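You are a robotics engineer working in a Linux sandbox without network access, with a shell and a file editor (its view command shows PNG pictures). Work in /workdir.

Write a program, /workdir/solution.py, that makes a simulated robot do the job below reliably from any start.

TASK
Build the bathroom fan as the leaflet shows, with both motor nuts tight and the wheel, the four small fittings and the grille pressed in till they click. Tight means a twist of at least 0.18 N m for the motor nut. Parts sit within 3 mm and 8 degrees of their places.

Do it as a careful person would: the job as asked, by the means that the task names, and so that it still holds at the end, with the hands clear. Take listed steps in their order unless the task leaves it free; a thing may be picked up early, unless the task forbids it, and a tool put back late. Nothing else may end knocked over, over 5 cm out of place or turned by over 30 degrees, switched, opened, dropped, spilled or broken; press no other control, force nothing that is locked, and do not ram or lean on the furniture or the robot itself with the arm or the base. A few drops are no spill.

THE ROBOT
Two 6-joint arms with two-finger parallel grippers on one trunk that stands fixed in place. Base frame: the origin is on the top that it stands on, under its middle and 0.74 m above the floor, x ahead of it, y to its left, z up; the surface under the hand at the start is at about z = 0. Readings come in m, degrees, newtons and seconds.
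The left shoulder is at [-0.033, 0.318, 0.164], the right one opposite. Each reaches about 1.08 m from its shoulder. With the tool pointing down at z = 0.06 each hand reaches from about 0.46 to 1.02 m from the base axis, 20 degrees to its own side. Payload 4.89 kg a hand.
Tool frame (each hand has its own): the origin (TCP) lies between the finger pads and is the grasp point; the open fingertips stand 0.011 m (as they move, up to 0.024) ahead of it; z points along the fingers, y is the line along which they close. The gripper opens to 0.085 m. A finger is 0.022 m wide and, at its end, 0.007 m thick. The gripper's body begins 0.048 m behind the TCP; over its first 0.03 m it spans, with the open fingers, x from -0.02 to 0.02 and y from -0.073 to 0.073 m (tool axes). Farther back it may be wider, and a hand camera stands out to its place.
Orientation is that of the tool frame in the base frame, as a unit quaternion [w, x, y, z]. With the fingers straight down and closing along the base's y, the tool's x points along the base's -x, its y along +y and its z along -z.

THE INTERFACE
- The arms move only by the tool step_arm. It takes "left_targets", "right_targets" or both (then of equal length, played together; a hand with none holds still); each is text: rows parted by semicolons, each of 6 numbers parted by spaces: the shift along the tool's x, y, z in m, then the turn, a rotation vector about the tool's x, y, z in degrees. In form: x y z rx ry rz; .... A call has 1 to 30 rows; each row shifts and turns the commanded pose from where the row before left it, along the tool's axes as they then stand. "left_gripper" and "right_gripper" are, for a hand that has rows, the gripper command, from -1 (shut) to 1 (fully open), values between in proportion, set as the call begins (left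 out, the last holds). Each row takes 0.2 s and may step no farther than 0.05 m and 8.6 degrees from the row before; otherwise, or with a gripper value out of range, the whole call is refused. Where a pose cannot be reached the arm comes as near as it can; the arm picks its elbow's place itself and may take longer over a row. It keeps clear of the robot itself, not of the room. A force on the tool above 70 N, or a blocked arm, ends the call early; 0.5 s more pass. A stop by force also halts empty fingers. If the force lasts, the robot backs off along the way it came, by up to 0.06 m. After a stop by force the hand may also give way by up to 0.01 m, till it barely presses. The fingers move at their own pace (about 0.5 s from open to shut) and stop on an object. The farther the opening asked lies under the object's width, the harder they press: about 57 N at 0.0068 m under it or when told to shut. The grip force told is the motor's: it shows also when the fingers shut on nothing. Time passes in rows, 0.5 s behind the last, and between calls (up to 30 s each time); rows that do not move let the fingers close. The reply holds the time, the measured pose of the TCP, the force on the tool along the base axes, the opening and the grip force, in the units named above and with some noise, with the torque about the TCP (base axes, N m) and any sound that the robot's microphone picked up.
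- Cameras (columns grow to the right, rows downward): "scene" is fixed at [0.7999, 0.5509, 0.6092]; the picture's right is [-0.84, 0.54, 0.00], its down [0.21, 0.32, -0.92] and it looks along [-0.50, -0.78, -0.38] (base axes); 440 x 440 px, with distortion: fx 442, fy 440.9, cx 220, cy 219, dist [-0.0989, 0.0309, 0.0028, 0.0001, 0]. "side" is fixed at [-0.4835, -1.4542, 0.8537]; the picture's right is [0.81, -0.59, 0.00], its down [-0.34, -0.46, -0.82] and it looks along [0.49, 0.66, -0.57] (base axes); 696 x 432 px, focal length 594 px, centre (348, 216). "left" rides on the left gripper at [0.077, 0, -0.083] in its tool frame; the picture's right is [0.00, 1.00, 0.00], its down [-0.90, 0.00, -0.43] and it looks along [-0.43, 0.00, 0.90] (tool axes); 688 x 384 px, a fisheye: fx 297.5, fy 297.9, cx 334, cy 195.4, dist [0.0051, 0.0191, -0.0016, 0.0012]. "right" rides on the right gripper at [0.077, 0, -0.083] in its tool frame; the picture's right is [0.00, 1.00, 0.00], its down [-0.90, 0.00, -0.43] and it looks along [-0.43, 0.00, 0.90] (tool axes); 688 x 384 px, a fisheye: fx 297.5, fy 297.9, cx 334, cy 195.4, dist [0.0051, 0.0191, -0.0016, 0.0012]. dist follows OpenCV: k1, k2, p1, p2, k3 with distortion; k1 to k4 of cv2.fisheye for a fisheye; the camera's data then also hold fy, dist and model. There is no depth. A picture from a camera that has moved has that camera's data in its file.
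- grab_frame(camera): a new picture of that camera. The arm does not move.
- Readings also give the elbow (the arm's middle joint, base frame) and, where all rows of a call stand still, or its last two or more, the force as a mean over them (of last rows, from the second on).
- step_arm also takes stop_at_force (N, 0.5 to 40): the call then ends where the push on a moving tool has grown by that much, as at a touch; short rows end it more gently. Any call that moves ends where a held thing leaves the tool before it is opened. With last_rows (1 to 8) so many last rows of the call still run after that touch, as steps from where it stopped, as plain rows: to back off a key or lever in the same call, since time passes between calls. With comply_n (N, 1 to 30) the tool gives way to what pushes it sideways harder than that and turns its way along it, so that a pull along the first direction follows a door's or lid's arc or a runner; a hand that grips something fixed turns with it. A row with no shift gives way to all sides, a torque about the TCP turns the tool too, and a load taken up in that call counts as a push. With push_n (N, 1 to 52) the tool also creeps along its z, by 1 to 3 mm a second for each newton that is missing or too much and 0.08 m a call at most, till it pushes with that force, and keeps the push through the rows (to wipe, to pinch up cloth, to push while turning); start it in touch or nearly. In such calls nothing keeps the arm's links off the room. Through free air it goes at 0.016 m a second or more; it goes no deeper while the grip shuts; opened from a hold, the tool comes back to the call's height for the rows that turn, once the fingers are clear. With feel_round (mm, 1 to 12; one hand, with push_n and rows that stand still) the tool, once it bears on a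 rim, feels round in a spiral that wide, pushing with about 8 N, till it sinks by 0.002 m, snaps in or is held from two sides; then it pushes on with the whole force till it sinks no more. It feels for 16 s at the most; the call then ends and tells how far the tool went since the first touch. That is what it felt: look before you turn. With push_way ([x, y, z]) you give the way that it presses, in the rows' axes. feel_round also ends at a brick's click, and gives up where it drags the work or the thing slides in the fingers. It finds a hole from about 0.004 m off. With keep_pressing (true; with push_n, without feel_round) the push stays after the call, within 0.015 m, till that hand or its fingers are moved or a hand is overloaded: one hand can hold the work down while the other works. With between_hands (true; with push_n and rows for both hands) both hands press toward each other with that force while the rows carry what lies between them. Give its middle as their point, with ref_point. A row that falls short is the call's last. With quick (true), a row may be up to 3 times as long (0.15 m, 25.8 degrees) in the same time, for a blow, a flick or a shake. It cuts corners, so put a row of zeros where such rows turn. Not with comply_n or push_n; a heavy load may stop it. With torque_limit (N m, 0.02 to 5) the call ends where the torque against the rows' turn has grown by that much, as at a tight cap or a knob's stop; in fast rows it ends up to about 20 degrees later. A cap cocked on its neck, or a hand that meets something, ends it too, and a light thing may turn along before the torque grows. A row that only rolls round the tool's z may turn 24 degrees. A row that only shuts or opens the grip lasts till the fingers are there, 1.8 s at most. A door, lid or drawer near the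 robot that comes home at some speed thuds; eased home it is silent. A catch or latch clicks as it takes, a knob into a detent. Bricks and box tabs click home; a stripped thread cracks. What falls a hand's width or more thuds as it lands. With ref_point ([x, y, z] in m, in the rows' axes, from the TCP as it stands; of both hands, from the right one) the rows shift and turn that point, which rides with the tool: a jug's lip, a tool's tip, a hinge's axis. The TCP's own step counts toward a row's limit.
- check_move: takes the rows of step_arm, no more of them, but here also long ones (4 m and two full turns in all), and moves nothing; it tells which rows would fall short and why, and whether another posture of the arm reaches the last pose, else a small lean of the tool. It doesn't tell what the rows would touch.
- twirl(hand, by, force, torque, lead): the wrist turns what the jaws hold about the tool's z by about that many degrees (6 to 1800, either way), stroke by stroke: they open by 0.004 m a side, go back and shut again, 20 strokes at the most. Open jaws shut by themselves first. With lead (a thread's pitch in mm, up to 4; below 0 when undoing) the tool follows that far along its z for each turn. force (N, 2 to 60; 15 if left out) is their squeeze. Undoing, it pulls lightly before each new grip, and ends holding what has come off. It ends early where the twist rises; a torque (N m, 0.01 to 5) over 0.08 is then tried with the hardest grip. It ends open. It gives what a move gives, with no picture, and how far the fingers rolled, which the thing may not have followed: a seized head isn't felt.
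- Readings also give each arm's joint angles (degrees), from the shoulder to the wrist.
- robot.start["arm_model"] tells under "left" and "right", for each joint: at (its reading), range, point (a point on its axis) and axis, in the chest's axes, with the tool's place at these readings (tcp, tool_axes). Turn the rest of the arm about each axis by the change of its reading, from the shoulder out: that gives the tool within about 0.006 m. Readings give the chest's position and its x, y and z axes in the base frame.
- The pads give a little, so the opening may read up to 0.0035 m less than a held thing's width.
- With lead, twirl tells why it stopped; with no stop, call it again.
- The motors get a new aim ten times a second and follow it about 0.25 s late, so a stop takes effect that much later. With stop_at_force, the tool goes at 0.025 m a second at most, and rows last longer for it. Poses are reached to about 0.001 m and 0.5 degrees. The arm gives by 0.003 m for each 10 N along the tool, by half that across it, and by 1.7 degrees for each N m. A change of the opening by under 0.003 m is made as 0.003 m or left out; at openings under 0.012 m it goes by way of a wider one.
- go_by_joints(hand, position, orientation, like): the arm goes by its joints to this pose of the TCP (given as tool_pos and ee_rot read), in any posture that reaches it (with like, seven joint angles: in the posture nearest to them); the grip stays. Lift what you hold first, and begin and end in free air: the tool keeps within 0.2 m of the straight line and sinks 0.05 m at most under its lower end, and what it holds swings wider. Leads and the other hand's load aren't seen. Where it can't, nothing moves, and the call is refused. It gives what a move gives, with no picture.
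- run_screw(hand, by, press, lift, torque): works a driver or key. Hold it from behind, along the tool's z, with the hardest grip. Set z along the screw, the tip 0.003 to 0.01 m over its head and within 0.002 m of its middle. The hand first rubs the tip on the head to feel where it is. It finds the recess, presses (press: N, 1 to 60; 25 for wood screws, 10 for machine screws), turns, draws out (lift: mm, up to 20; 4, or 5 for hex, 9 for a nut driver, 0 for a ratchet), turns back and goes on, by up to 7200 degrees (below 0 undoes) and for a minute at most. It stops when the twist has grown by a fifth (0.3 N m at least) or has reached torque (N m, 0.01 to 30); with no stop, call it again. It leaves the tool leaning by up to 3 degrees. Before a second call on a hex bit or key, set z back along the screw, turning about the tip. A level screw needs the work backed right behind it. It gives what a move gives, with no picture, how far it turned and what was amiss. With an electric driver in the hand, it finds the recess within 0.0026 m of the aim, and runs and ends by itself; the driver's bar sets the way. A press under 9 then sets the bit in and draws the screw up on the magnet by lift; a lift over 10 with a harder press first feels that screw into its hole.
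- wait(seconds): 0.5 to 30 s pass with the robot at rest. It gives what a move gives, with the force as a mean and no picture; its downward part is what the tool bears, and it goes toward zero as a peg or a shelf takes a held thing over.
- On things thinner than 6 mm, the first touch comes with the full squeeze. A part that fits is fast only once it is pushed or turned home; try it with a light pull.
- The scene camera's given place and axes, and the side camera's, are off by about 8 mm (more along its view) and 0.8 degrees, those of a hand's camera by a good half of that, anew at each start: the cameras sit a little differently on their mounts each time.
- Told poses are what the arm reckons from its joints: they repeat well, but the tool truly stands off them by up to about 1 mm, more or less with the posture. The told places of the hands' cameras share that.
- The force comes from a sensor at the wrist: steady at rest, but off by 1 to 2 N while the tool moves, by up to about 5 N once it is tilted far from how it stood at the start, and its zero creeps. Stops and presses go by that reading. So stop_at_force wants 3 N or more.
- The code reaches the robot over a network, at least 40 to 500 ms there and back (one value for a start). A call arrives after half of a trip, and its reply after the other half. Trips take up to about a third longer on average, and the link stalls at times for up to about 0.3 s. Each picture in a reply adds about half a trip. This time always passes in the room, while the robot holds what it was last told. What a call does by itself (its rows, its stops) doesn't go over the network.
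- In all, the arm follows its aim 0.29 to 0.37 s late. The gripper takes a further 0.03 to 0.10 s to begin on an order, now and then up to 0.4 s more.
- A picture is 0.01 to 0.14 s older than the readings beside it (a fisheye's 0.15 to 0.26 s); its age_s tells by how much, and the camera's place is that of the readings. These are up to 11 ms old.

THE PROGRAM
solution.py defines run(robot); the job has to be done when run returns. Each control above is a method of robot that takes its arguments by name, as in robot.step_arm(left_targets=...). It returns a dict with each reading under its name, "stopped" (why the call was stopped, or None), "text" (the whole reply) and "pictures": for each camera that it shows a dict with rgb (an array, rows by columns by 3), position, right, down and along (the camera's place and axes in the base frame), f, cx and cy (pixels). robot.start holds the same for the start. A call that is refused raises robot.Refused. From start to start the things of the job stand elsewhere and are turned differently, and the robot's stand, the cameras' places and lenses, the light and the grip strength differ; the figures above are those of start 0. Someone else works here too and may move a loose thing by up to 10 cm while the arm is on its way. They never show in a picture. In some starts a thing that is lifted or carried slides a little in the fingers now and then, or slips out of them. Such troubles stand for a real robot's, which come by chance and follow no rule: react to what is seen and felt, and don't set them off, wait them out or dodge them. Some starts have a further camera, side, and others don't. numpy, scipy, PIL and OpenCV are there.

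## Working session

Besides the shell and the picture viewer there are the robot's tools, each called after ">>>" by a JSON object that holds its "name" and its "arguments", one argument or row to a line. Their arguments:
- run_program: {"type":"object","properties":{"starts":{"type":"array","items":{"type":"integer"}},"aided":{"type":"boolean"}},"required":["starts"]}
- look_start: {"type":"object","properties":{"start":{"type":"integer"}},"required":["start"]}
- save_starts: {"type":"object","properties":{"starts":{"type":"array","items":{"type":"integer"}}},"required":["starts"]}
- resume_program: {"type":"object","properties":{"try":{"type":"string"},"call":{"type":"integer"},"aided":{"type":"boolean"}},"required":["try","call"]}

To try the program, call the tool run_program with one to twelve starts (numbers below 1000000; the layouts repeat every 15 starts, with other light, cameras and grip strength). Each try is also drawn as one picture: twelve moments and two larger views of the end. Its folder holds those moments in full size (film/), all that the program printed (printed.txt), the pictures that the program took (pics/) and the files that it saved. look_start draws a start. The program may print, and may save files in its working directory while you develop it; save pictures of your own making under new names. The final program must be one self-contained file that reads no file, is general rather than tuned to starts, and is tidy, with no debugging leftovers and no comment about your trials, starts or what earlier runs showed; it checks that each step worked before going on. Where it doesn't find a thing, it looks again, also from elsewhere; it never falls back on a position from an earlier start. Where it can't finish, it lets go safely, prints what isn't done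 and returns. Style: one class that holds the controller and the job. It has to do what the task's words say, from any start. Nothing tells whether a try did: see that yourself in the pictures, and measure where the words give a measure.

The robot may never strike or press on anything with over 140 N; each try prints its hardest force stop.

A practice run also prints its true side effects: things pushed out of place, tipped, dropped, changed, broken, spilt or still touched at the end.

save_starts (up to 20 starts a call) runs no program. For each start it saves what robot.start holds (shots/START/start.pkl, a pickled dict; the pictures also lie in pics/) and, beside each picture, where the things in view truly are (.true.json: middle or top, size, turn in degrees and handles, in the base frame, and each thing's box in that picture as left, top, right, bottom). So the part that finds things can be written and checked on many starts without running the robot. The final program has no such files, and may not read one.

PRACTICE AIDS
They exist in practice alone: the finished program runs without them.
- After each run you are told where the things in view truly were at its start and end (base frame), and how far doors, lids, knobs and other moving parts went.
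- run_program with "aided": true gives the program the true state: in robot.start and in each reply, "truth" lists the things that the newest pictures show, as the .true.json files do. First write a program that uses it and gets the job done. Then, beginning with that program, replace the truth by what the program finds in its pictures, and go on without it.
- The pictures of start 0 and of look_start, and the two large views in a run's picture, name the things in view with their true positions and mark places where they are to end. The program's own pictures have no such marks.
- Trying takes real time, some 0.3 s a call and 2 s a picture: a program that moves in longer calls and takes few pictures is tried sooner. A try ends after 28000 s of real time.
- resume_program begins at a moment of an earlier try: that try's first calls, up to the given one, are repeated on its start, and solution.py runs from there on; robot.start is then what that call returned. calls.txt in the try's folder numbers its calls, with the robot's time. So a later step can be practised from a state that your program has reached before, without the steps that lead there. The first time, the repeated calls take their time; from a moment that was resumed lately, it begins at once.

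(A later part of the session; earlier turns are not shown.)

```bash
cd /workdir && cat src/c_motion.py
```

```text
class FanBuilder:
    """The controller of the arm, the vision and the job."""

    def __init__(self, robot):
        self.robot = robot
        self.reading = dict(robot.start)
        self.arm = self.read_arm()
        self.aim = self.tool()
        self.way = (0, 0, 1)
        self.eye = inv(self.aim) @ camera_pose(robot.start['pictures']['right'])
        self.mounting = np.eye(4)
        self.tint = None
        self.models = {name: MODELS[kind_of(name)] for name in ('foot', 'housing', *BOARDS, *STEPS)}
        self.where = {'foot': shift(*self.arm.foot)}
        self.fitted = []
        self.held = None
        self.shunned = []
        self.heard = ''

    # ---- the arm

    def tool(self, hand='right'):
        w, x, y, z = self.reading[hand + '_ee_rot']
        pose = shift(*self.reading[hand + '_tool_pos'])
        pose[:3, :3] = Rotation.from_quat([x, y, z, w]).as_matrix()
        return pose

    def gap(self):
        return self.reading['right_finger_gap']

    def wrist(self):
        return self.reading['right_joint angles'][-1]

    def read_arm(self):
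        model = self.reading['arm_model']['right']
        joints = [i for i, axis in enumerate(model['axis']) if norm(axis) > 0.5]
        chest = np.array(self.reading['chest position'])
        home = shift(*(chest + model['tcp']))
        home[:3, :3] = np.transpose(model['tool_axes'])
        arm = Record(joints=joints, home=home, **{key: np.array(model[key], float)[joints]
                                                  for key in ('at', 'range', 'point', 'axis')})
        arm.point += chest
        arm.foot = arm.point[0, :2]
        return arm

    def polar(self, point):
        """Bearing and distance of a point from the arm's foot."""
        offset = np.asarray(point)[:2] - self.arm.foot
        return bearing(offset), norm(offset)

    def forward(self, angles):
        """The tool's pose, and each joint's point and axis, at these joint angles."""
        pose, points, axes = np.eye(4), [], []
        for point, axis, change in zip(self.arm.point, self.arm.axis, angles - self.arm.at):
            points.append(carry(pose, point))
            axes.append(pose[:3, :3] @ axis)
            link = turn(*(axis * change))
            link[:3, 3] = point - link[:3, :3] @ point
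            pose = pose @ link
        return pose @ self.arm.home, np.array(points), np.array(axes)

    def posture(self, goal):
        """Joint angles for a tool pose with the elbow up, or None where it is out of the joints' reach."""
        heading, distance = self.polar(carry(goal, [0, 0, -WRIST_LENGTH]))
        heading -= np.degrees(np.arcsin(min(1, WRIST_OFFSET / distance)))
        angles = np.array([heading, 0, 110, 110, 90, wrap(heading - yaw_of(goal))])
        for _ in range(25):
            pose, points, axes = self.forward(angles)
            miss = np.r_[goal[:3, 3] - pose[:3, 3], np.radians(turn_of(goal @ inv(pose)))]
            if norm(miss) < 1e-3:
                angles[5] = wrap(angles[5])
                inside = (angles > self.arm.range[:, 0] + 2) & (angles < self.arm.range[:, 1] - 2)
                return angles if inside.all() and 12 < angles[4] < 168 else None
            rates = np.vstack([np.cross(axes, pose[:3, 3] - points).T, axes.T])
            step = np.degrees(np.linalg.solve(rates.T @ rates + 1e-5 * np.eye(6), rates.T @ miss))
            angles = angles + step * min(1, 25 / np.abs(step).max())
        return None

    def path(self, goals, stride=1):
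        """Poses through the goals, a row apart. Long legs bend round the arm's foot, and the wrist
        turns the way that its range allows."""
        start, poses = self.aim, []
        angles = np.array(self.reading['right_joint angles'])[self.arm.joints]
        for goal in goals:
            yaw, swing = yaw_of(start), wrap(yaw_of(goal) - yaw_of(start))
            ahead = self.posture(goal)
            if ahead is not None:
                rough = ahead[0] - angles[0] - ahead[5] + angles[5]
                swing, angles = rough + wrap(swing - rough), ahead
            lean = turn(z=-yaw) @ shift(*-start[:3, 3]) @ start
            bend = turn_of(inv(lean) @ turn(z=-yaw_of(goal)) @ goal)
            (first, near), (last, far) = self.polar(start[:3, 3]), self.polar(goal[:3, 3])
            arc = np.radians(abs(last - first)) * max(near, far)
            length = norm([arc, far - near, goal[2, 3] - start[2, 3]])
            count = int(max(length / 0.048, norm([swing, norm(bend)]) / 8.2) / stride) + 1
            for s in np.arange(1, count + 1) / count:
                point = (1 - s) * start[:3, 3] + s * goal[:3, 3]
                if arc > 0.1:
                    point[:2] = self.arm.foot + (near + s * (far - near)) * heading_to(first + s * (last - first))[:2]
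                poses.append(shift(*point) @ turn(z=yaw + s * swing) @ lean @ turn(*(s * bend)))
            start = goal
        return poses

    def call(self, control, **arguments):
        reply = getattr(self.robot, control)(**arguments)
        self.reading.update(reply)
        self.heard += reply.get('heard') or ''
        return reply

    def go(self, *goals, opening=None, **options):
        """Moves the right hand through the goals and returns why it stopped early, or None."""
        if opening is not None:
            options['right_gripper'] = float(np.clip(2 * opening / WIDEST - 1, -1, 1))
        poses = self.path(goals or [self.aim])
        for first in range(0, len(poses), 30):
            batch = poses[first:first + 30]
            reply = self.call('step_arm', right_targets=rows(self.aim, batch), **options)
            self.aim, reached = batch[-1].copy(), self.tool()
            miss = inv(self.aim) @ reached
            if 'now the measured one' in reply['text'] or norm(turn_of(miss)) > 1.5:
                self.aim = reached
            elif reply['stopped'] or norm(miss[:3, 3]) > 0.003:
                self.aim[:3, 3] = reached[:3, 3]
            if self.held and (self.reading['right_grasp_force'] < 2 or 'left the tool' in (reply['stopped'] or '')):
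                self.held = None
                raise RuntimeError('it has left the fingers')
            if reply['stopped']:
                return reply['stopped']
        return None

    def move(self, *goals, **options):
        """A move through free air."""
        if self.go(*goals, **options) or apart(self.tool(), goals[-1])[0] > 0.008:
            self.shunned.append(goals[-1])
            raise RuntimeError('the hand did not get through')

    def push(self, force, rows_long=4, **options):
        """Presses straight down from where the hand is."""
        self.go(*[self.aim] * rows_long, push_n=force, push_way=(-self.aim[2, :3]).round(4).tolist(), **options)
        self.aim[:3, 3] = self.tool()[:3, 3] - (0, 0, GIVE * self.reading['right_ft_force'][2])

    def roll(self, angle, **options):
        """Rolls the hand about its own axis and returns why it stopped early, or None."""
        count = int(abs(angle) / 23.5) + 1
        reply = self.call('step_arm', right_targets='; '.join([f'0 0 0 0 0 {angle / count:.3f}'] * count), **options)
        self.aim = self.tool() if reply['stopped'] else self.aim @ turn(z=angle)
        return reply['stopped']

    def settle(self, goal, within=0.0007):
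        """Goes to a goal close by and takes out what is left between it and the measured pose."""
        for _ in range(3):
            miss, lag = inv(goal) @ self.tool(), inv(self.aim) @ self.tool()
            if norm(miss[:2, 3]) < within and abs(miss[2, 3]) < within + 0.0005 and norm(turn_of(miss)) < 0.6:
                return
            gain = 0.5 if norm(lag[:3, 3]) < 0.0015 else 0.8
            self.aim = self.aim @ shift(*(gain * lag[:3, 3])) @ turn(*(0.6 * turn_of(lag)))
            self.go(goal)

    def in_reach(self, goals):
        """Whether the arm can follow the goals from where it is without meeting the robot itself."""
        if any(self.posture(goal) is None for goal in goals):
            return False
        return 'fall short' not in self.robot.check_move(right_targets=rows(self.aim, self.path(goals, 4)[:30]))['text']

    def lift_needed(self, tool, load=None):
        """How far the hand must rise from this pose to pass over everything on the bench."""
        load = load or self.held
        points = hand_points(0.03)[::5]
        if load:
            points = np.vstack([points, carry(inv(load.grip), self.models[load.name].corners)])
        return SAFE_HEIGHT - carry(tool, points)[:, 2].min()

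    def way_up(self, tool, way=(0, 0, 1), load=None):
        """The pose, along this way from the tool's, from which the hand can travel."""
        return shift(*np.multiply(way, max(0, self.lift_needed(tool, load)) / way[2])) @ tool

    def rise(self):
        if self.lift_needed(self.aim) > 0.003:
            self.move(self.way_up(self.aim, self.way))

    def travel(self, goal, way=(0, 0, 1), **options):
        """Rises, crosses over the bench and comes down along the way to the goal."""
        distance, angle = apart(shift(z=goal[2, 3] - self.aim[2, 3]) @ self.aim, goal)
        if distance < 0.008 and angle < 12:
            self.move(goal, **options)
        else:
            self.rise()
            self.move(self.way_up(goal, way), goal, **options)
        self.way = way

    def park_left_hand(self):
        start = self.tool('left')
        corners = [start[:3, 3], [PARKING[0], start[1, 3], PARKING[2]], PARKING]
        poses = [shift(*(point - start[:3, 3])) @ start for a, b in zip(corners, corners[1:])
                 for point in np.linspace(a, b, int(norm(np.subtract(a, b)) / 0.045) + 2)[1:]]
        self.call('step_arm', left_targets=rows(start, poses))
```

```bash
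cd /workdir && cat src/d_vision.py
```

```text
    # ---- seeing

    def snapshot(self):
        """A picture from the right hand, with the colour cast taken out and the fingers and their load marked."""
        time.sleep(0.3)
        picture = self.call('grab_frame', camera='right')['pictures']['right']
        told = camera_pose(picture)
        view = Record(image=picture['rgb'].astype(np.float32), told=told, tool=told @ inv(self.eye), gap=self.gap(),
                      centre=np.array([picture['cx'], picture['cy']]), focal=np.array([picture['f'], picture['fy']]),
                      lens=np.r_[picture['dist'][::-1], 1], load=None)
        if self.held:
            model = self.models[self.held.name]
            view.load = carry(inv(self.held.grip), model.corners + 0.003 * np.sign(model.corners - model.centre))
        self.mount_camera(view)
        if self.tint is None:
            pixels = project(view, bench_grid(0.004, 0))
            table = sample(view.image, pixels)[sample(view.clear, pixels) > 0.99]
            table = table[table[:, 0] > 1.3 * table[:, 2]]
            self.tint = np.float32(WOOD / np.median(table / table[:, 1:2], axis=0) / np.median(table[:, 1]))
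        view.image *= self.tint
        view.shades = shade(cv2.GaussianBlur(view.image, (0, 0), 0.7))
        return view

    def mount_camera(self, view):
        view.pose = view.told @ self.mounting
        height, width = view.image.shape[:2]
        lit = cv2.blur(view.image.max(axis=2), (5, 5)) > 6
        count, labels = cv2.connectedComponents(1 - lit.astype(np.uint8))
        corners = labels[[0, 0, -1, -1], [0, -1, 0, -1]]
        clear = np.uint8(~np.isin(labels, corners[corners > 0]))
        clear = cv2.erode(clear, np.ones((13, 13)), borderValue=0)
        for piece in hand_pieces(round(view.gap, 3))[:11] + [view.load] * (view.load is not None):
            hull = cv2.convexHull(project(view, carry(view.tool, piece)).round().astype(np.int32))
            cv2.fillConvexPoly(clear, hull, 0)
            cv2.polylines(clear, [hull], True, 0, 7)
        view.clear = clear.astype(np.float32)

    def remount(self, mounting, views):
        self.mounting = mounting
        for view in views:
            self.mount_camera(view)

    def scene(self, *without):
        return [(self.models[name], pose) for name, pose in self.where.items() if name not in without]

    def fit(self, name, pose, views, slack, spans=(6, 4, 2.5, 2), axes=np.eye(3), calibrate=False):
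        """Moves a model onto the edges in the views. Slack holds how far it is likely to be off: shifts
        along the axes in mm and turns about them in degrees. Returns the pose, the count of the model's
        edge points in view and the share of them that the pictures bear out."""
        model, others = self.models[name], self.scene(name)
        scale = np.r_[slack, CAMERA_SLACK if calibrate else np.zeros(6)] * np.tile(np.repeat([0.001, np.pi / 180], 3), 2)
        total = np.zeros(12)
        for span in spans:
            middle, terms = carry(pose, model.centre), []
            for view in views:
                edges = expected_edges(view, model, pose, others)
                if len(edges.points) < 8:
                    continue
                pull = np.stack([((project(view, edges.points + 1e-5 * axis) - edges.pixels) * edges.normals).sum(axis=1)
                                 for axis in np.eye(3)], axis=1) / 1e-5
                camera = view.pose[:3, :3]
                rates = np.hstack([pull @ axes, np.cross(edges.points - middle, pull) @ axes, -pull @ camera,
                                   -np.cross(edges.points - view.pose[:3, 3], pull) @ camera]) * scale
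                terms.append((rates, *match_edges(view, edges, span), edges.leeway))
            if not terms:
                return Record(pose=pose, count=0, share=0.0)
            (rates, offsets, weights, leeway), step = map(np.concatenate, zip(*terms)), np.zeros(12)
            for _ in range(8):
                trust = rates.T * weights / (1 + ((offsets - rates @ step) / (0.25 * span)) ** 2)
                step = np.linalg.solve(trust @ rates + 4 * np.eye(12), trust @ offsets - 4 * total)
            total += step
            share = np.mean((abs(offsets - rates @ step) < leeway) * np.minimum(3 * weights, 1))
            step *= scale
            pose = shift(*(middle + axes @ step[:3])) @ turn(*np.degrees(axes @ step[3:6])) @ shift(*-middle) @ pose
            if calibrate:
                self.remount(self.mounting @ shift(*step[6:9]) @ turn(*np.degrees(step[9:])), views)
        return Record(pose=pose, count=len(offsets), share=share)

    def centre(self, name):
        return carry(self.where[name], self.models[name].centre)

    def floor_under(self, name, point):
        """The height of what a thing at this point rests on."""
        if kind_of(name) in ('housing', 'board'):
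            return 0.0
        below = render(self.scene(name), np.add(point, (0, 0, 0.004)), np.array([[0, 0, -1.0]]))
        return max(0.0, point[2] + 0.004 - below.depth[0])

    def views_of(self, name, point, views):
        """The few views that show most of a thing at this point, the best first."""
        model = self.models[name]
        points = point + np.vstack([model.corners - model.centre, (model.corners - model.centre) / 2])

        def worth(view):
            shown = sample(view.clear, project(view, points)[None]).mean()
            return shown ** 2 / norm(points.mean(axis=0) - view.pose[:3, 3]) ** 2
        ranked = sorted(views, key=worth, reverse=True)
        return [view for view in ranked[:3] if worth(view) >= 0.25 * worth(ranked[0])]

    def seeds(self, name, views):
        """Places where the views show the thing's colour and nothing known accounts for it, best first."""
        model, scene = self.models[name], self.scene(name)
        grid = bench_grid(np.sqrt(model.size[0] * model.size[1]) / 9, model.centre[2])
        origins = np.array([view.pose[:3, 3] for view in views])
        rays = unit(grid - origins[:, None, None])
        pixels = [project(view, grid) for view in views]
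        worth = np.array([sample(view.clear, seen) > 0.99 for view, seen in zip(views, pixels)]) * (-rays[..., 2] - 0.5)
        best, gain = worth.argmax(axis=0), np.zeros(grid.shape[:2])
        for number, view in enumerate(views):
            shades = sample(view.shades, pixels[number])
            like = likeness(shades, shade(np.multiply(model.colour, 0.85)))
            some = (best == number) & (worth[number] > 0) & (like > 0.15)
            known = render(scene, origins[number], rays[number][some])
            explained = likeness(shades[some], shade(known.colour * known.light[:, None])) * (known.owner >= 0)
            gain[some] = like[some] * (1 - explained)
        strength = cv2.GaussianBlur(gain, (0, 0), 2.8) - 0.8 * cv2.GaussianBlur(gain, (0, 0), 7)
        peaks = np.argwhere(((strength == cv2.dilate(strength, np.ones((7, 7)))) & (strength > 0.04))[1:-1, 1:-1]) + 1
        points = []
        for peak in sorted(map(tuple, peaks), key=lambda peak: -strength[peak]):
            origin, ray = origins[best[peak]], rays[best[peak]][peak]
            floor = max(0, origin[2] + ray[2] * render(scene, origin, ray[None]).depth[0]) if model.radius < 0.03 else 0
            points.append(origin + ray * (floor + model.centre[2] - origin[2]) / ray[2])
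        return points

    def sweep(self, name, point, views):
        """Tries the model at rest round a point, every way up and every way round. Returns the poses
        whose edges suit the views best."""
        model, tried = self.models[name], []
        step, floor = 0.001 + model.radius / 28, self.floor_under(name, point)
        moves = np.array(list(itertools.product(np.arange(-8, 9) * step, np.arange(-8, 9) * step, [0])))
        flows = [grain(view.image, max(1, 0.5 * step * view.focal[0] / norm(point - view.pose[:3, 3]))) for view in views]
        for rest in model.rests:
            period = max(model.period, 1) if abs(rest[2, 2]) > 0.5 else 360
            for yaw in range(0, period, 15 if model.radius < 0.07 else 6):
                pose = at_rest(model, shift(*point) @ turn(z=yaw) @ rest @ shift(*-model.centre), floor)
                merit, count = np.zeros(len(moves)), 20
                for view, flow in zip(views, flows):
                    edges = expected_edges(view, model, pose, [])
                    if len(edges.points):
                        every = len(edges.points) // 150 + 1
                        across, down = edges.normals[::every].T
                        seen = sample(flow, project(view, edges.points[::every] + moves[:, None]))
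                        merit += every * (seen[..., 0] @ (across ** 2 - down ** 2) + seen[..., 1] @ (2 * across * down))
                        count += len(edges.points)
                tried.append((merit.max() / count, shift(*moves[merit.argmax()]) @ pose))
        chosen = []
        for _, pose in sorted(tried, key=lambda item: -item[0]):
            if len(chosen) < 6 and all(norm(turn_of(inv(pose) @ other)) > 35 for other in chosen):
                chosen.append(pose)
        return chosen

    def colour_match(self, name, pose, views):
        """How well the views have the model's colours where it would show."""
        model, marks = self.models[name], [[0]]
        for view in views:
            outline = project(view, carry(pose, model.corners))
            pixels = np.dstack(np.meshgrid(*np.linspace(outline.min(axis=0), outline.max(axis=0), 36).T))
            seen = render([(model, pose)] + self.scene(name), view.pose[:3, 3], sight(view, pixels).reshape(-1, 3))
            shown = (seen.owner == 0) & (sample(view.clear, pixels).ravel() > 0.99)
            marks.append(likeness(sample(view.shades, pixels).reshape(-1, 3), shade(seen.colour * seen.light[:, None]))[shown])
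        return np.hstack(marks).mean()

    def rate(self, name, found, views):
        """Adds to a fit its merit, for its edges and colours, and the weight of the evidence behind that."""
        colours = self.colour_match(name, found.pose, views)
        found.merit = found.share * min(1, colours / 0.4) + 0.2 * (colours - 0.6)
        found.weight = found.count * (found.merit - 0.5)
        return found

    def appraise(self, name, pose, views):
        """Fits a thing that lies loose: flat if that suits the views, and else leaning on something."""
        model = self.models[name]
        spans = (8, 6, 4, 2.5, 2) if model.radius > 0.05 else (5, 3.5, 2.5, 2)
        flat = at_rest(model, pose, self.floor_under(name, carry(pose, model.centre)))
        found = self.fit(name, flat, views, (5, 5, 0, 0, 0, 8), spans)
        if 0.3 < found.share < 0.8 and len(views) > 1 and name in STEPS:
            loose = self.fit(name, pose, views, (5, 5, 5, 25, 25, 25), (6, 5, 4, 3, 2.5)).pose
            touching = raised(loose, -self.gaps(carry(loose, wireframe(model, model.centre, 0.003)[0]), 0.02, name).min())
            leaning = self.fit(name, touching, views, (3, 3, 0.5, 8, 8, 8), (4, 3, 2.5, 2))
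            lying = at_rest(model, leaning.pose, carry(flat, model.corners)[:, 2].min())
            leaning.pose, leaning.share = respun(model, leaning.pose), leaning.share - 0.08
            distance, angle = apart(lying, leaning.pose)
            if leaning.share > found.share and (angle > 10 or distance > 0.004):
                found = leaning
        middle = carry(found.pose, model.centre)
        for other, place in self.where.items():
            rival = other != name and (name in BOARDS) == (other in BOARDS)
            if rival and distances(self.models[other], carry(inv(place), [middle])).min() < 0.3 * min(model.size):
                found.share = 0.0
        return self.rate(name, found, views)

    def find(self, name, views, points=None):
        """Looks for a thing in the views, at the given points or wherever its colour shows. Notes its place
        and returns the merit of that."""
        self.where.pop(name, None)
        best = Record(merit=0.0)
        for point in (self.seeds(name, views) if points is None else points)[:6]:
            if best.merit < 0.75:
                near = self.views_of(name, point, views)
                options = [self.appraise(name, guess, near) for guess in self.sweep(name, point, near[:2])]
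                best = max(best, max(options, key=lambda option: option.weight), key=lambda option: option.merit)
        if best.merit > 0.6:
            self.where[name] = best.pose
        return best.merit

    def viewpoint(self, point, yaw, lean, distance):
        """A tool pose, high enough to travel, from which the camera looks at a point."""
        tool = hanging(point, yaw, lean) @ shift(0.34 * distance - 0.077, 0, 0.083 - 0.94 * distance)
        return self.way_up(tool)

    def look_at(self, point, yaw, distance, lean=15):
        """Takes a picture of a point, looking as nearly toward yaw as the arm allows."""
        self.rise()
        choices = itertools.product(range(-180, 180, 30), (lean, 35, 50))
        for aside, slant in sorted(choices, key=lambda choice: abs(choice[0]) + 2 * choice[1]):
            tool = self.viewpoint(point, yaw + aside, slant, distance)
            if self.strain(tool) < np.inf and self.in_reach([tool]):
                self.go(tool, opening=None if self.held else WIDEST)
                return self.snapshot()
        raise RuntimeError('no view of that place is within reach')

    def look_round(self):
        return [self.look_at((x, y, 0), yaw, 0.31) for x, y, yaw in SURVEY]

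    def look_into_housing(self):
        middle = self.centre('housing')
        return [self.look_at(middle, self.polar(middle)[0] + aside, distance, lean)
                for aside, distance, lean in ((70, 0.21, 15), (-20, 0.25, 0), (-100, 0.2, 20), (-170, 0.22, 5))]

    def calibrate(self, views):
        """Finds the housing and, with it, how the camera truly sits on the hand."""
        for point in self.seeds('housing', views)[:3]:
            near, options = self.views_of('housing', point, views), []
            for guess in self.sweep('housing', point, near[:2]):
                self.remount(np.eye(4), near)
                options.append((self.fit('housing', guess, near[:1], (10, 10, 0, 0, 0, 5), (10, 7, 4, 3, 2), calibrate=True),
                                self.mounting))
            found, mounting = max(options, key=lambda option: option[0].share)
            if found.share > 0.6:
                self.where['housing'] = found.pose
                self.remount(mounting, views)
                close = self.look_into_housing()
                found = self.fit('housing', found.pose, close, (10, 10, 0, 0, 0, 5), (14, 10, 7, 4, 3, 2, 2), calibrate=True)
                if found.share > 0.6:
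                    self.where['housing'] = found.pose
                    self.remount(self.mounting, views)
                    return close
        raise RuntimeError('the housing is not to be seen')

    def take_stock(self, views):
        """Finds the boards, by what lies on them, and then the parts that are still loose."""
        for board, thing in BOARDS.items():
            if board not in self.where:
                self.find(board, views, self.seeds(thing, views))
        for name in sorted(set(STEPS) - set(self.fitted), key=lambda name: (-self.models[name].radius, name)):
            self.find(name, views)

    def survey(self):
        views = self.look_round()
        self.take_stock(views + self.calibrate(views))

    def check_housing(self, view):
        """Follows the housing, should it have shifted."""
        found = self.fit('housing', self.where['housing'], [view], (3, 3, 0, 0, 0, 2))
        self.trace('housing', found.share, found.pose)
        if found.share < 0.45:
            old = self.where['housing']
            if self.find('housing', self.look_into_housing()) < 0.6:
                self.where['housing'] = old
            raise RuntimeError('the housing has moved')
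        self.where['housing'] = found.pose

    def check_load(self, view):
        """Measures how the held thing sits in the fingers."""
        name, view = self.held.name, Record(**{**vars(view), 'load': None})
        self.mount_camera(view)
        pose, axes = view.tool @ inv(self.held.grip), view.tool[:3, :3]
        found = self.fit(name, pose, [view], (3, 0.7, 2, 0.5, 0.5, 0.5), (12, 8, 5, 3, 2), axes)
        self.trace('load', found.share, found.pose)
        if found.share < 0.7:
            turned = self.fit(name, pose, [view], (3, 0.7, 2, 0.5, 15, 0.5), (12, 10, 8, 5, 3, 2), axes)
            self.trace('load', turned.share, turned.pose)
            if turned.share > found.share + 0.15:
                found = turned
        if found.share < 0.35:
            self.held.direct = False
        else:
            self.held.grip = inv(found.pose) @ view.tool

    def seat(self, name):
        return self.where['housing'] @ STEPS[name].seat

    def entered(self, name):
        """Whether a part, where it was last seen, has gone in at its seat."""
        offset = inv(self.seat(name)) @ self.where[name]
        return norm(offset[:2, 3]) < 0.004 and offset[2, 3] < STEPS[name].travel - 0.002 and tilt_of(offset) < 20

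    def look_for(self, name, last):
        """Searches for a part that is not where it was: round its last place, in the housing, then everywhere."""
        def closer_looks(points):
            for point in points:
                yaw = self.polar(point)[0]
                yield [self.look_at(point * (1, 1, 0), yaw + aside, 0.24) for aside in (30, -50)]

        views = []
        for fresh in itertools.chain(closer_looks(last), (look() for look in (self.look_into_housing, self.look_round))):
            views += fresh
            merit = self.find(name, views)
            seat = raised(self.seat(name), STEPS[name].travel / 4)
            near = self.views_of(name, carry(seat, self.models[name].centre), views)
            seated = self.rate(name, self.fit(name, seat, near, (1.5, 1.5, 4, 0, 0, 2), (8, 6, 4, 3, 2)), near)
            self.trace(name + ' sought', merit, self.where.get(name))
            self.trace(name + ' seated', seated.merit, seated.pose)
            if seated.merit > max(merit, 0.65):
                self.where[name] = seated.pose
            if name in self.where:
                return
        for fresh in closer_looks(self.seeds(name, views)[:4]):
            if self.find(name, fresh) > 0.6:
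                return
        raise RuntimeError('it is not to be seen')
```

```bash
cd /workdir && cat src/e_plan.py src/f_job.py
```

```text
    # ---- planning

    def gaps(self, points, within, *without):
        """The least distances from the points to the table, to the bench's surroundings and to each near part."""
        x, y, z = points.T
        gaps = [z.min(), np.minimum(0.9 * (0.52 + 0.5 * z - x), np.maximum(0.03 - y, z - 0.16)).min()]
        for model, pose in self.scene(*without):
            local = carry(inv(pose), points[z < carry(pose, model.corners)[:, 2].max() + within])
            local = local[(abs(local - model.centre) < model.size / 2 + within).all(axis=1)]
            if len(local):
                gaps += list(distances(model, local).min(axis=1))
        return np.array(gaps)

    def crowding(self, tool, opening, *without, way=(0, 0, 1)):
        """What it costs that the hand comes near things on its way down to this pose."""
        cost, points = 0.0, carry(tool, hand_points(opening))
        for back in (0, 0.012, 0.03, 0.06):
            gaps = 1000 * self.gaps(points + np.multiply(way, back), 0.005, *without)
            if gaps.min() < 0.7:
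                return np.inf
            cost = max(cost, (np.maximum(5 - gaps, 0) ** 2).sum() / 4)
        return cost

    def strain(self, tool):
        """What the arm's posture costs at this pose. The wrist cannot come close to the arm's foot."""
        wrist = carry(tool, [0, 0, -WRIST_LENGTH])
        room = self.polar(wrist)[1] - np.interp(wrist[2], (0.27, 0.32), (0.247, 0.2))
        angles = self.posture(tool) if room > 0 else None
        if angles is None or self.gaps(np.vstack([self.forward(angles)[1][3:5], wrist]), 0.07).min() < 0.062:
            return np.inf
        return (angles[5] / 70) ** 2 + 200 * max(0, 0.02 - room)

    def effort(self, tool):
        """What it costs to lean the hand like this, to turn it there and to repeat what has gone wrong."""
        repeats = sum(distance < 0.06 and angle < 25 for distance, angle in (apart(tool, other) for other in self.shunned))
        return (180 - tilt_of(tool)) ** 2 / 300 + 30 * abs(tool[2, 1]) + apart(self.aim, tool)[1] / 60 + 8 * repeats

    def holds(self, name, direct):
        """The ways, with their costs, to hold a thing as it lies: to carry it to its seat, or else to set it
        down nearer to upright."""
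        model, job, pose, holds = self.models[name], STEPS[name], self.where[name], []
        sides = zip(range(0, 360, 90 if model.period else 15), itertools.cycle(job.widths))
        leans = range(-180, 180, 5) if not direct else [0] if kind_of(name) == 'nut' else range(-15, 20, 5)
        rolls = not model.period and 45 < tilt_of(pose) < 135
        highest = (self.centre(name)[2] if rolls else carry(pose, model.corners)[:, 2].max()) - 0.004
        for (yaw, width), lean in itertools.product(sides, leans):
            grip = hanging(job.handle, yaw, lean) @ shift(z=job.bite - fingertip(width))
            stand = turn(y=-90 * np.sign(lean)) @ turn(z=-yaw) if tilt_of(pose) > 135 else turn()
            if not (width and workable(pose @ grip) and workable(stand @ grip)):
                continue
            for rest in (stand, pose):
                lack = carry(rest, model.corners)[:, 2].min() + 0.002 - pad_corners(rest @ grip, width)[0, 2]
                grip = shift(*(max(lack, 0) * rest[2, :3])) @ grip
            cost = self.effort(pose @ grip) + (180 - tilt_of(stand @ grip)) ** 2 / (10 if direct else 300)
            for lift, room in itertools.product((0, 0.003, 0.006), (0.012, 0.006)):
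                tool = raised(pose @ grip, lift)
                if pad_corners(tool, width)[0, 2] < highest:
                    way = -tool[:3, 2] if self.polar(tool[:3, 3])[1] < 0.2 else np.array([0, 0, 1])
                    holds.append((cost + 1500 * lift + 300 * (0.012 - room), Record(
                        name=name, tool=tool, grip=inv(pose) @ tool, way=way, width=width, opening=width + room,
                        stand=stand, direct=direct, firm=kind_of(name) != 'mount')))
        return holds

    def seat_poses(self, name):
        return [(0, self.seat(name) @ turn(z=spin)) for spin in range(0, 360, self.models[name].period or 15)]

    def spare_spots(self, name, near):
        """Bare, level places with their costs, where a thing could be set down and taken up again."""
        grid, sky, need = bench_grid(0.004, 0), np.array([0.3, -0.6, 100]), self.models[name].radius + 0.008
        rays = unit(grid - sky).reshape(-1, 3)
        grid[..., 2] = np.maximum(sky[2] + rays[:, 2] * render(self.scene(name), sky, rays).depth, 0).reshape(grid.shape[:2])
        level = (grid[..., 2] < 0.007) & (cv2.morphologyEx(grid[..., 2], cv2.MORPH_GRADIENT, np.ones((3, 3))) < 0.002)
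        room = 0.004 * cv2.distanceTransform(np.pad(level, 1).astype(np.uint8), cv2.DIST_L2, 5)[1:-1, 1:-1]
        past_housing = norm((grid + near)[..., :2] / 2 - self.where['housing'][:2, 3], axis=2) < 0.17
        cost = 20 * norm(grid - near, axis=2) + 150 * np.maximum(need + 0.02 - room, 0) + 5 * past_housing
        cost[(room < need) | (abs(norm(grid[..., :2] - self.arm.foot, axis=2) - 0.45) > 0.17)] = np.inf
        spots = []
        while len(spots) < 6 and cost.min() < np.inf:
            best = np.unravel_index(cost.argmin(), cost.shape)
            spots.append((cost[best], grid[best]))
            cost[norm(grid - grid[best], axis=2) < 0.045] = np.inf
        return spots

    def spare_poses(self, hold, spots):
        model, poses = self.models[hold.name], []
        for (cost, point), yaw in itertools.product(spots, range(0, 360, 30)):
            pose = shift(*point) @ turn(z=yaw) @ hold.stand @ shift(*-model.centre)
            poses.append((cost, raised(pose, point[2] - carry(pose, model.corners)[:, 2].min())))
        return poses

    def best_reach(self, options, opening, name, route=(), load=None):
        """The best of some (cost, tool pose) options at a part that the hand can come down to after the route."""
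        def surcharge(tool):
            cost = self.crowding(tool, opening, name)
            return cost + (cost < np.inf and self.strain(tool))

        options = [(cost + self.effort(tool) / 2, tool) for cost, tool in options]
        for tool in itertools.islice(cheapest_first(options, surcharge), 4):
            if self.in_reach([self.way_up(self.aim, self.way), *route, self.way_up(tool, load=load), tool]):
                return tool
        return None

    def placing(self, hold, poses, route=()):
        """The best of some (cost, pose) options to which a held part can be brought, or None."""
        tool = self.best_reach([(cost, pose @ hold.grip) for cost, pose in poses], hold.width + 0.008, hold.name, route, hold)
        return None if tool is None else tool @ inv(hold.grip)

    def pressing(self, name):
        """A tool pose with the fingertips on top of a part that is fully home."""
        job, options = STEPS[name], []
        top = carry(self.seat(name), (*job.handle[:2], job.top))
        for yaw, lean in itertools.product(yaw_of(self.aim) + np.arange(0, 360, 15), range(0, 25, 5)):
            corners = pad_corners(hanging((0, 0, 0), yaw, lean), job.spread)
            options.append((lean, hanging(top - (corners[0] if lean else corners.mean(axis=0)), yaw, lean)))
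        tool = self.best_reach(options, job.spread, name)
        if tool is None:
            raise RuntimeError('there is no room to press it')
        return tool

    def plan(self, name):
        """A hold on a thing from which it can go to its seat, or failing that to a better place to take it from."""
        def surcharge(hold):
            cost = self.strain(hold.tool)
            return cost + (cost < np.inf and self.crowding(hold.tool, hold.opening, way=hold.way))

        for direct in (True, False) if tilt_of(self.where[name]) < 3 else (False,):
            spots, refused = [] if direct else self.spare_spots(name, self.centre(name)), []
            for hold in cheapest_first(self.holds(name, direct), surcharge):
                if any(apart(hold.tool, other)[1] < 3 for other in refused):
                    continue
                route = [self.way_up(hold.tool, hold.way), hold.tool, self.way_up(hold.tool, hold.way, hold)]
                poses = self.seat_poses(name) if direct else self.spare_poses(hold, spots)
                if self.in_reach([self.way_up(self.aim, self.way), *route]) and self.placing(hold, poses, route) is not None:
                    hold.hover = shift(*(HOVER * hold.way)) @ hold.tool
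                    return hold
                refused.append(hold.tool)
        raise RuntimeError('there is no room to take it')

    # ---- the job

    def approach(self, name):
        """Brings the open hand over a part, as seen afresh from there, and returns the hold to take."""
        views, hold = [], self.plan(name)
        for _ in range(4):
            self.travel(hold.hover, hold.way, opening=hold.opening)
            views.append(self.snapshot())
            place = self.centre(name)
            merit = self.find(name, views, [place])
            self.trace(name, merit, self.where.get(name))
            if merit < 0.75 and len(views) == 1:
                views.append(self.look_at(place, yaw_of(self.aim) + 70, 0.2))
                merit = self.find(name, views, [place, *self.seeds(name, views)[:2]])
                self.trace(name, merit, self.where.get(name))
            if name not in self.where:
                raise RuntimeError('it is no longer there')
            hold = self.plan(name)
            distance, angle = apart(self.aim, hold.hover)
            if distance < 0.008 and angle < 12:
                return hold
        raise RuntimeError('it does not keep still')

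    def take(self, name):
        hold = self.approach(name)
        self.move(hold.hover, opening=hold.opening)
        self.go(hold.tool, stop_at_force=6)
        if apart(self.tool(), hold.tool)[0] > 0.0025:
            self.shunned.append(hold.tool)
            raise RuntimeError('the fingers met something on their way down')
        self.settle(hold.tool, 0.001)
        self.go(opening=hold.width - (0.008 if hold.firm else 0.0037))
        gripped = abs(self.gap() - hold.width) < 0.004 and self.reading['right_grasp_force'] > 3
        self.held = hold if gripped else None
        del self.where[name]
        if not gripped or self.go(shift(*0.008 * hold.way) @ self.aim, stop_at_force=10):
            self.held = None
            self.go(opening=hold.opening)
            self.shunned.append(hold.tool)
            raise RuntimeError('it does not come away in the fingers')
        self.rise()
        self.check_load(self.snapshot())

    def let_go(self):
        hold, self.held = self.held, None
        self.where[hold.name] = self.tool() @ inv(hold.grip)
        self.go(self.tool(), opening=hold.width + 0.008)

    def set_down(self):
        """Stands the held part on a bare patch."""
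        hold = self.held
        pose = self.placing(hold, self.spare_poses(hold, self.spare_spots(hold.name, self.aim[:3, 3] * (1, 1, 0))))
        if pose is None:
            raise RuntimeError('there is no room to set it down')
        tool = pose @ hold.grip
        self.travel(raised(tool, 0.025))
        self.go(raised(tool, -0.004), stop_at_force=3.5)
        if self.aim[2, 3] > tool[2, 3] + 0.008:
            self.shunned.append(tool)
            raise RuntimeError('something is in the way of setting it down')
        self.let_go()
        self.where[hold.name] = respun(self.models[hold.name], pose)
        self.rise()

    def insert(self, name):
        """Carries the held part to its seat, lowers it in and lets go."""
        job, hold = STEPS[name], self.held
        pose = self.placing(hold, self.seat_poses(name))
        if pose is None:
            hold.direct = False
            raise RuntimeError('this grip does not suit its seat')
        seat = inv(self.where['housing']) @ pose

        def tool_at(height, outward=0.005 * (name == 'collar')):
            return self.where['housing'] @ shift(x=outward) @ raised(seat, height) @ hold.grip

        def left():
            return (self.tool() @ inv(hold.grip))[2, 3] - job.seat[2, 3]

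        self.travel(self.way_up(tool_at(0)))
        for lower in (False, True):
            if lower and self.go(tool_at(job.travel + 0.006), stop_at_force=7):
                raise RuntimeError('it met something above its seat')
            view = self.snapshot()
            self.check_load(view)
            if name != 'grille':
                self.check_housing(view)
            if not hold.direct:
                raise RuntimeError('it sits askew in the fingers')
        self.settle(tool_at(job.travel + 0.006))
        self.heard = ''
        goal = tool_at(-0.003)
        if name == 'collar':
            if not self.go(tool_at(job.travel + 0.006, -0.005), stop_at_force=3):
                raise RuntimeError('it did not meet the wall')
            self.go(shift(*0.001 * self.where['housing'][:3, 0]) @ self.aim)
            goal = raised(self.aim, goal[2, 3] - self.aim[2, 3])
        self.go(goal, stop_at_force=5)
        if left() > 0.003:
            self.push(9)
        if left() > job.travel - 0.0025:
            self.push(20 if hold.firm else 9, 3, feel_round=4)
        self.trace('left', left(), None)
        if left() > job.travel - 0.0025:
            raise RuntimeError('it does not find its way in')
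        self.let_go()

    def twist_home(self):
        """Turns the gripped nut by small steps and tells whether the twist has risen to what is needed."""
        rest, twist = self.reading['right_ft_torque'][2], 0.0
        self.go(opening=0)
        for count in range(25):
            self.roll(3 if twist > 0.1 else 7)
            twist = self.reading['right_ft_torque'][2] - rest
            if twist > TIGHT or self.wrist() > 165 or (count > 10 and twist < 0.08):
                break
        return twist > TIGHT

    def tighten(self, name):
        """Runs a nut down its stud, stroke by stroke, till it is tight."""
        job, nut, stopped = STEPS[name], self.where[name], None
        width = job.widths[0]

        def round_nut(yaw):
            point = carry(self.seat(name), job.handle) + (0, 0, fingertip(width) - job.bite)
            return hanging(point + (0, 0, max(0, nut[2, 3] - job.seat[2, 3] - 0.0005)), yaw)

        if apart(self.aim, round_nut(yaw_of(self.aim)))[0] > 0.006:
            tool = round_nut(self.polar(nut[:3, 3])[0])
            self.travel(raised(tool, 0.02), opening=width + 0.008)
            if self.go(tool, stop_at_force=6):
                raise RuntimeError('the fingers do not get round it')
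        for _ in range(16):
            if not stopped or self.wrist() > 40:
                self.roll(-160 - self.wrist())
            self.settle(round_nut(yaw_of(self.aim)), 0.001)
            before = self.wrist()
            tight = stopped and self.twist_home()
            if not tight:
                self.go(opening=width - 0.003)
                if self.reading['right_grasp_force'] < 3:
                    raise RuntimeError('it is not on its stud')
                stopped = self.roll(160 - self.wrist(), torque_limit=0.09)
            nut = raised(nut, (before - self.wrist()) / 360000)
            self.go(opening=width + 0.005)
            if tight:
                self.where[name] = self.seat(name)
                return
        raise RuntimeError('it does not come tight')

    def press(self, name):
        """Sets the fingertips on a part and presses it home."""
        job, tool = STEPS[name], self.pressing(name)
        above = raised(tool, max(0, self.where[name][2, 3] - job.seat[2, 3]) + 0.008)
        if apart(self.aim, above)[1] < 25 and apart(self.aim, above)[0] < 0.05:
            self.move(raised(self.aim, above[2, 3] - self.aim[2, 3] + 0.003), above)
            self.go(opening=job.spread)
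        else:
            self.travel(above, opening=job.spread)
        if not self.go(raised(tool, -0.005), stop_at_force=5):
            raise RuntimeError('it is not on its seat')
        self.trace('touch', self.tool()[2, 3] - tool[2, 3], None)
        for force in (25, 40, 52) if job.clicks else (15,):
            if force < 30 or 'snap' not in self.heard:
                self.push(force, 5)
        height = self.tool()[2, 3] - tool[2, 3]
        self.trace('pressed', height, None)
        self.rise()
        if abs(height) > 0.0025 or (job.clicks and 'snap' not in self.heard):
            raise RuntimeError('it has not gone home')

    def join(self, name):
        """From now on the part belongs to the housing's model."""
        job, housing = STEPS[name], self.models['housing']
        found = self.fit(name, self.seat(name), [self.snapshot()], (2, 2, 0, 0, 0, 2))
        self.trace(name + ' seated', found.share, found.pose)
        del self.where[name]
        parts = [moved(part, job.seat[:3, 3]) for part in self.models[name].parts]
        self.models['housing'] = solid(housing.parts + parts, housing.colour, housing.period)
        self.fitted.append(name)

    def install(self, name):
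        """Does one step of the leaflet, trying again after a mishap."""
        last, self.shunned = [], []
        for _ in range(12):
            try:
                if not self.held and name not in self.where:
                    self.look_for(name, last)
                if not self.held and not self.entered(name):
                    last = [self.centre(name)]
                    self.take(name)
                if self.held and not self.held.direct:
                    self.set_down()
                    continue
                if self.held:
                    self.insert(name)
                last = [self.centre(name)]
                if kind_of(name) == 'nut':
                    self.tighten(name)
                self.press(name)
                self.join(name)
                return True
            except RuntimeError as trouble:
                print(f'{name}: {trouble}')
                self.trace(name + ' TROUBLE ' + str(trouble), 0, None)
                if 'fingers' in str(trouble):
                    last = [self.tool()[:3, 3]]
                self.where.pop(name, None)
                self.go(self.way_up(self.aim, self.way))
        return False

    def build(self):
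        self.park_left_hand()
        self.survey()
        for name in STEPS:
            if not self.install(name):
                break
        print('fitted:', self.fitted)
```

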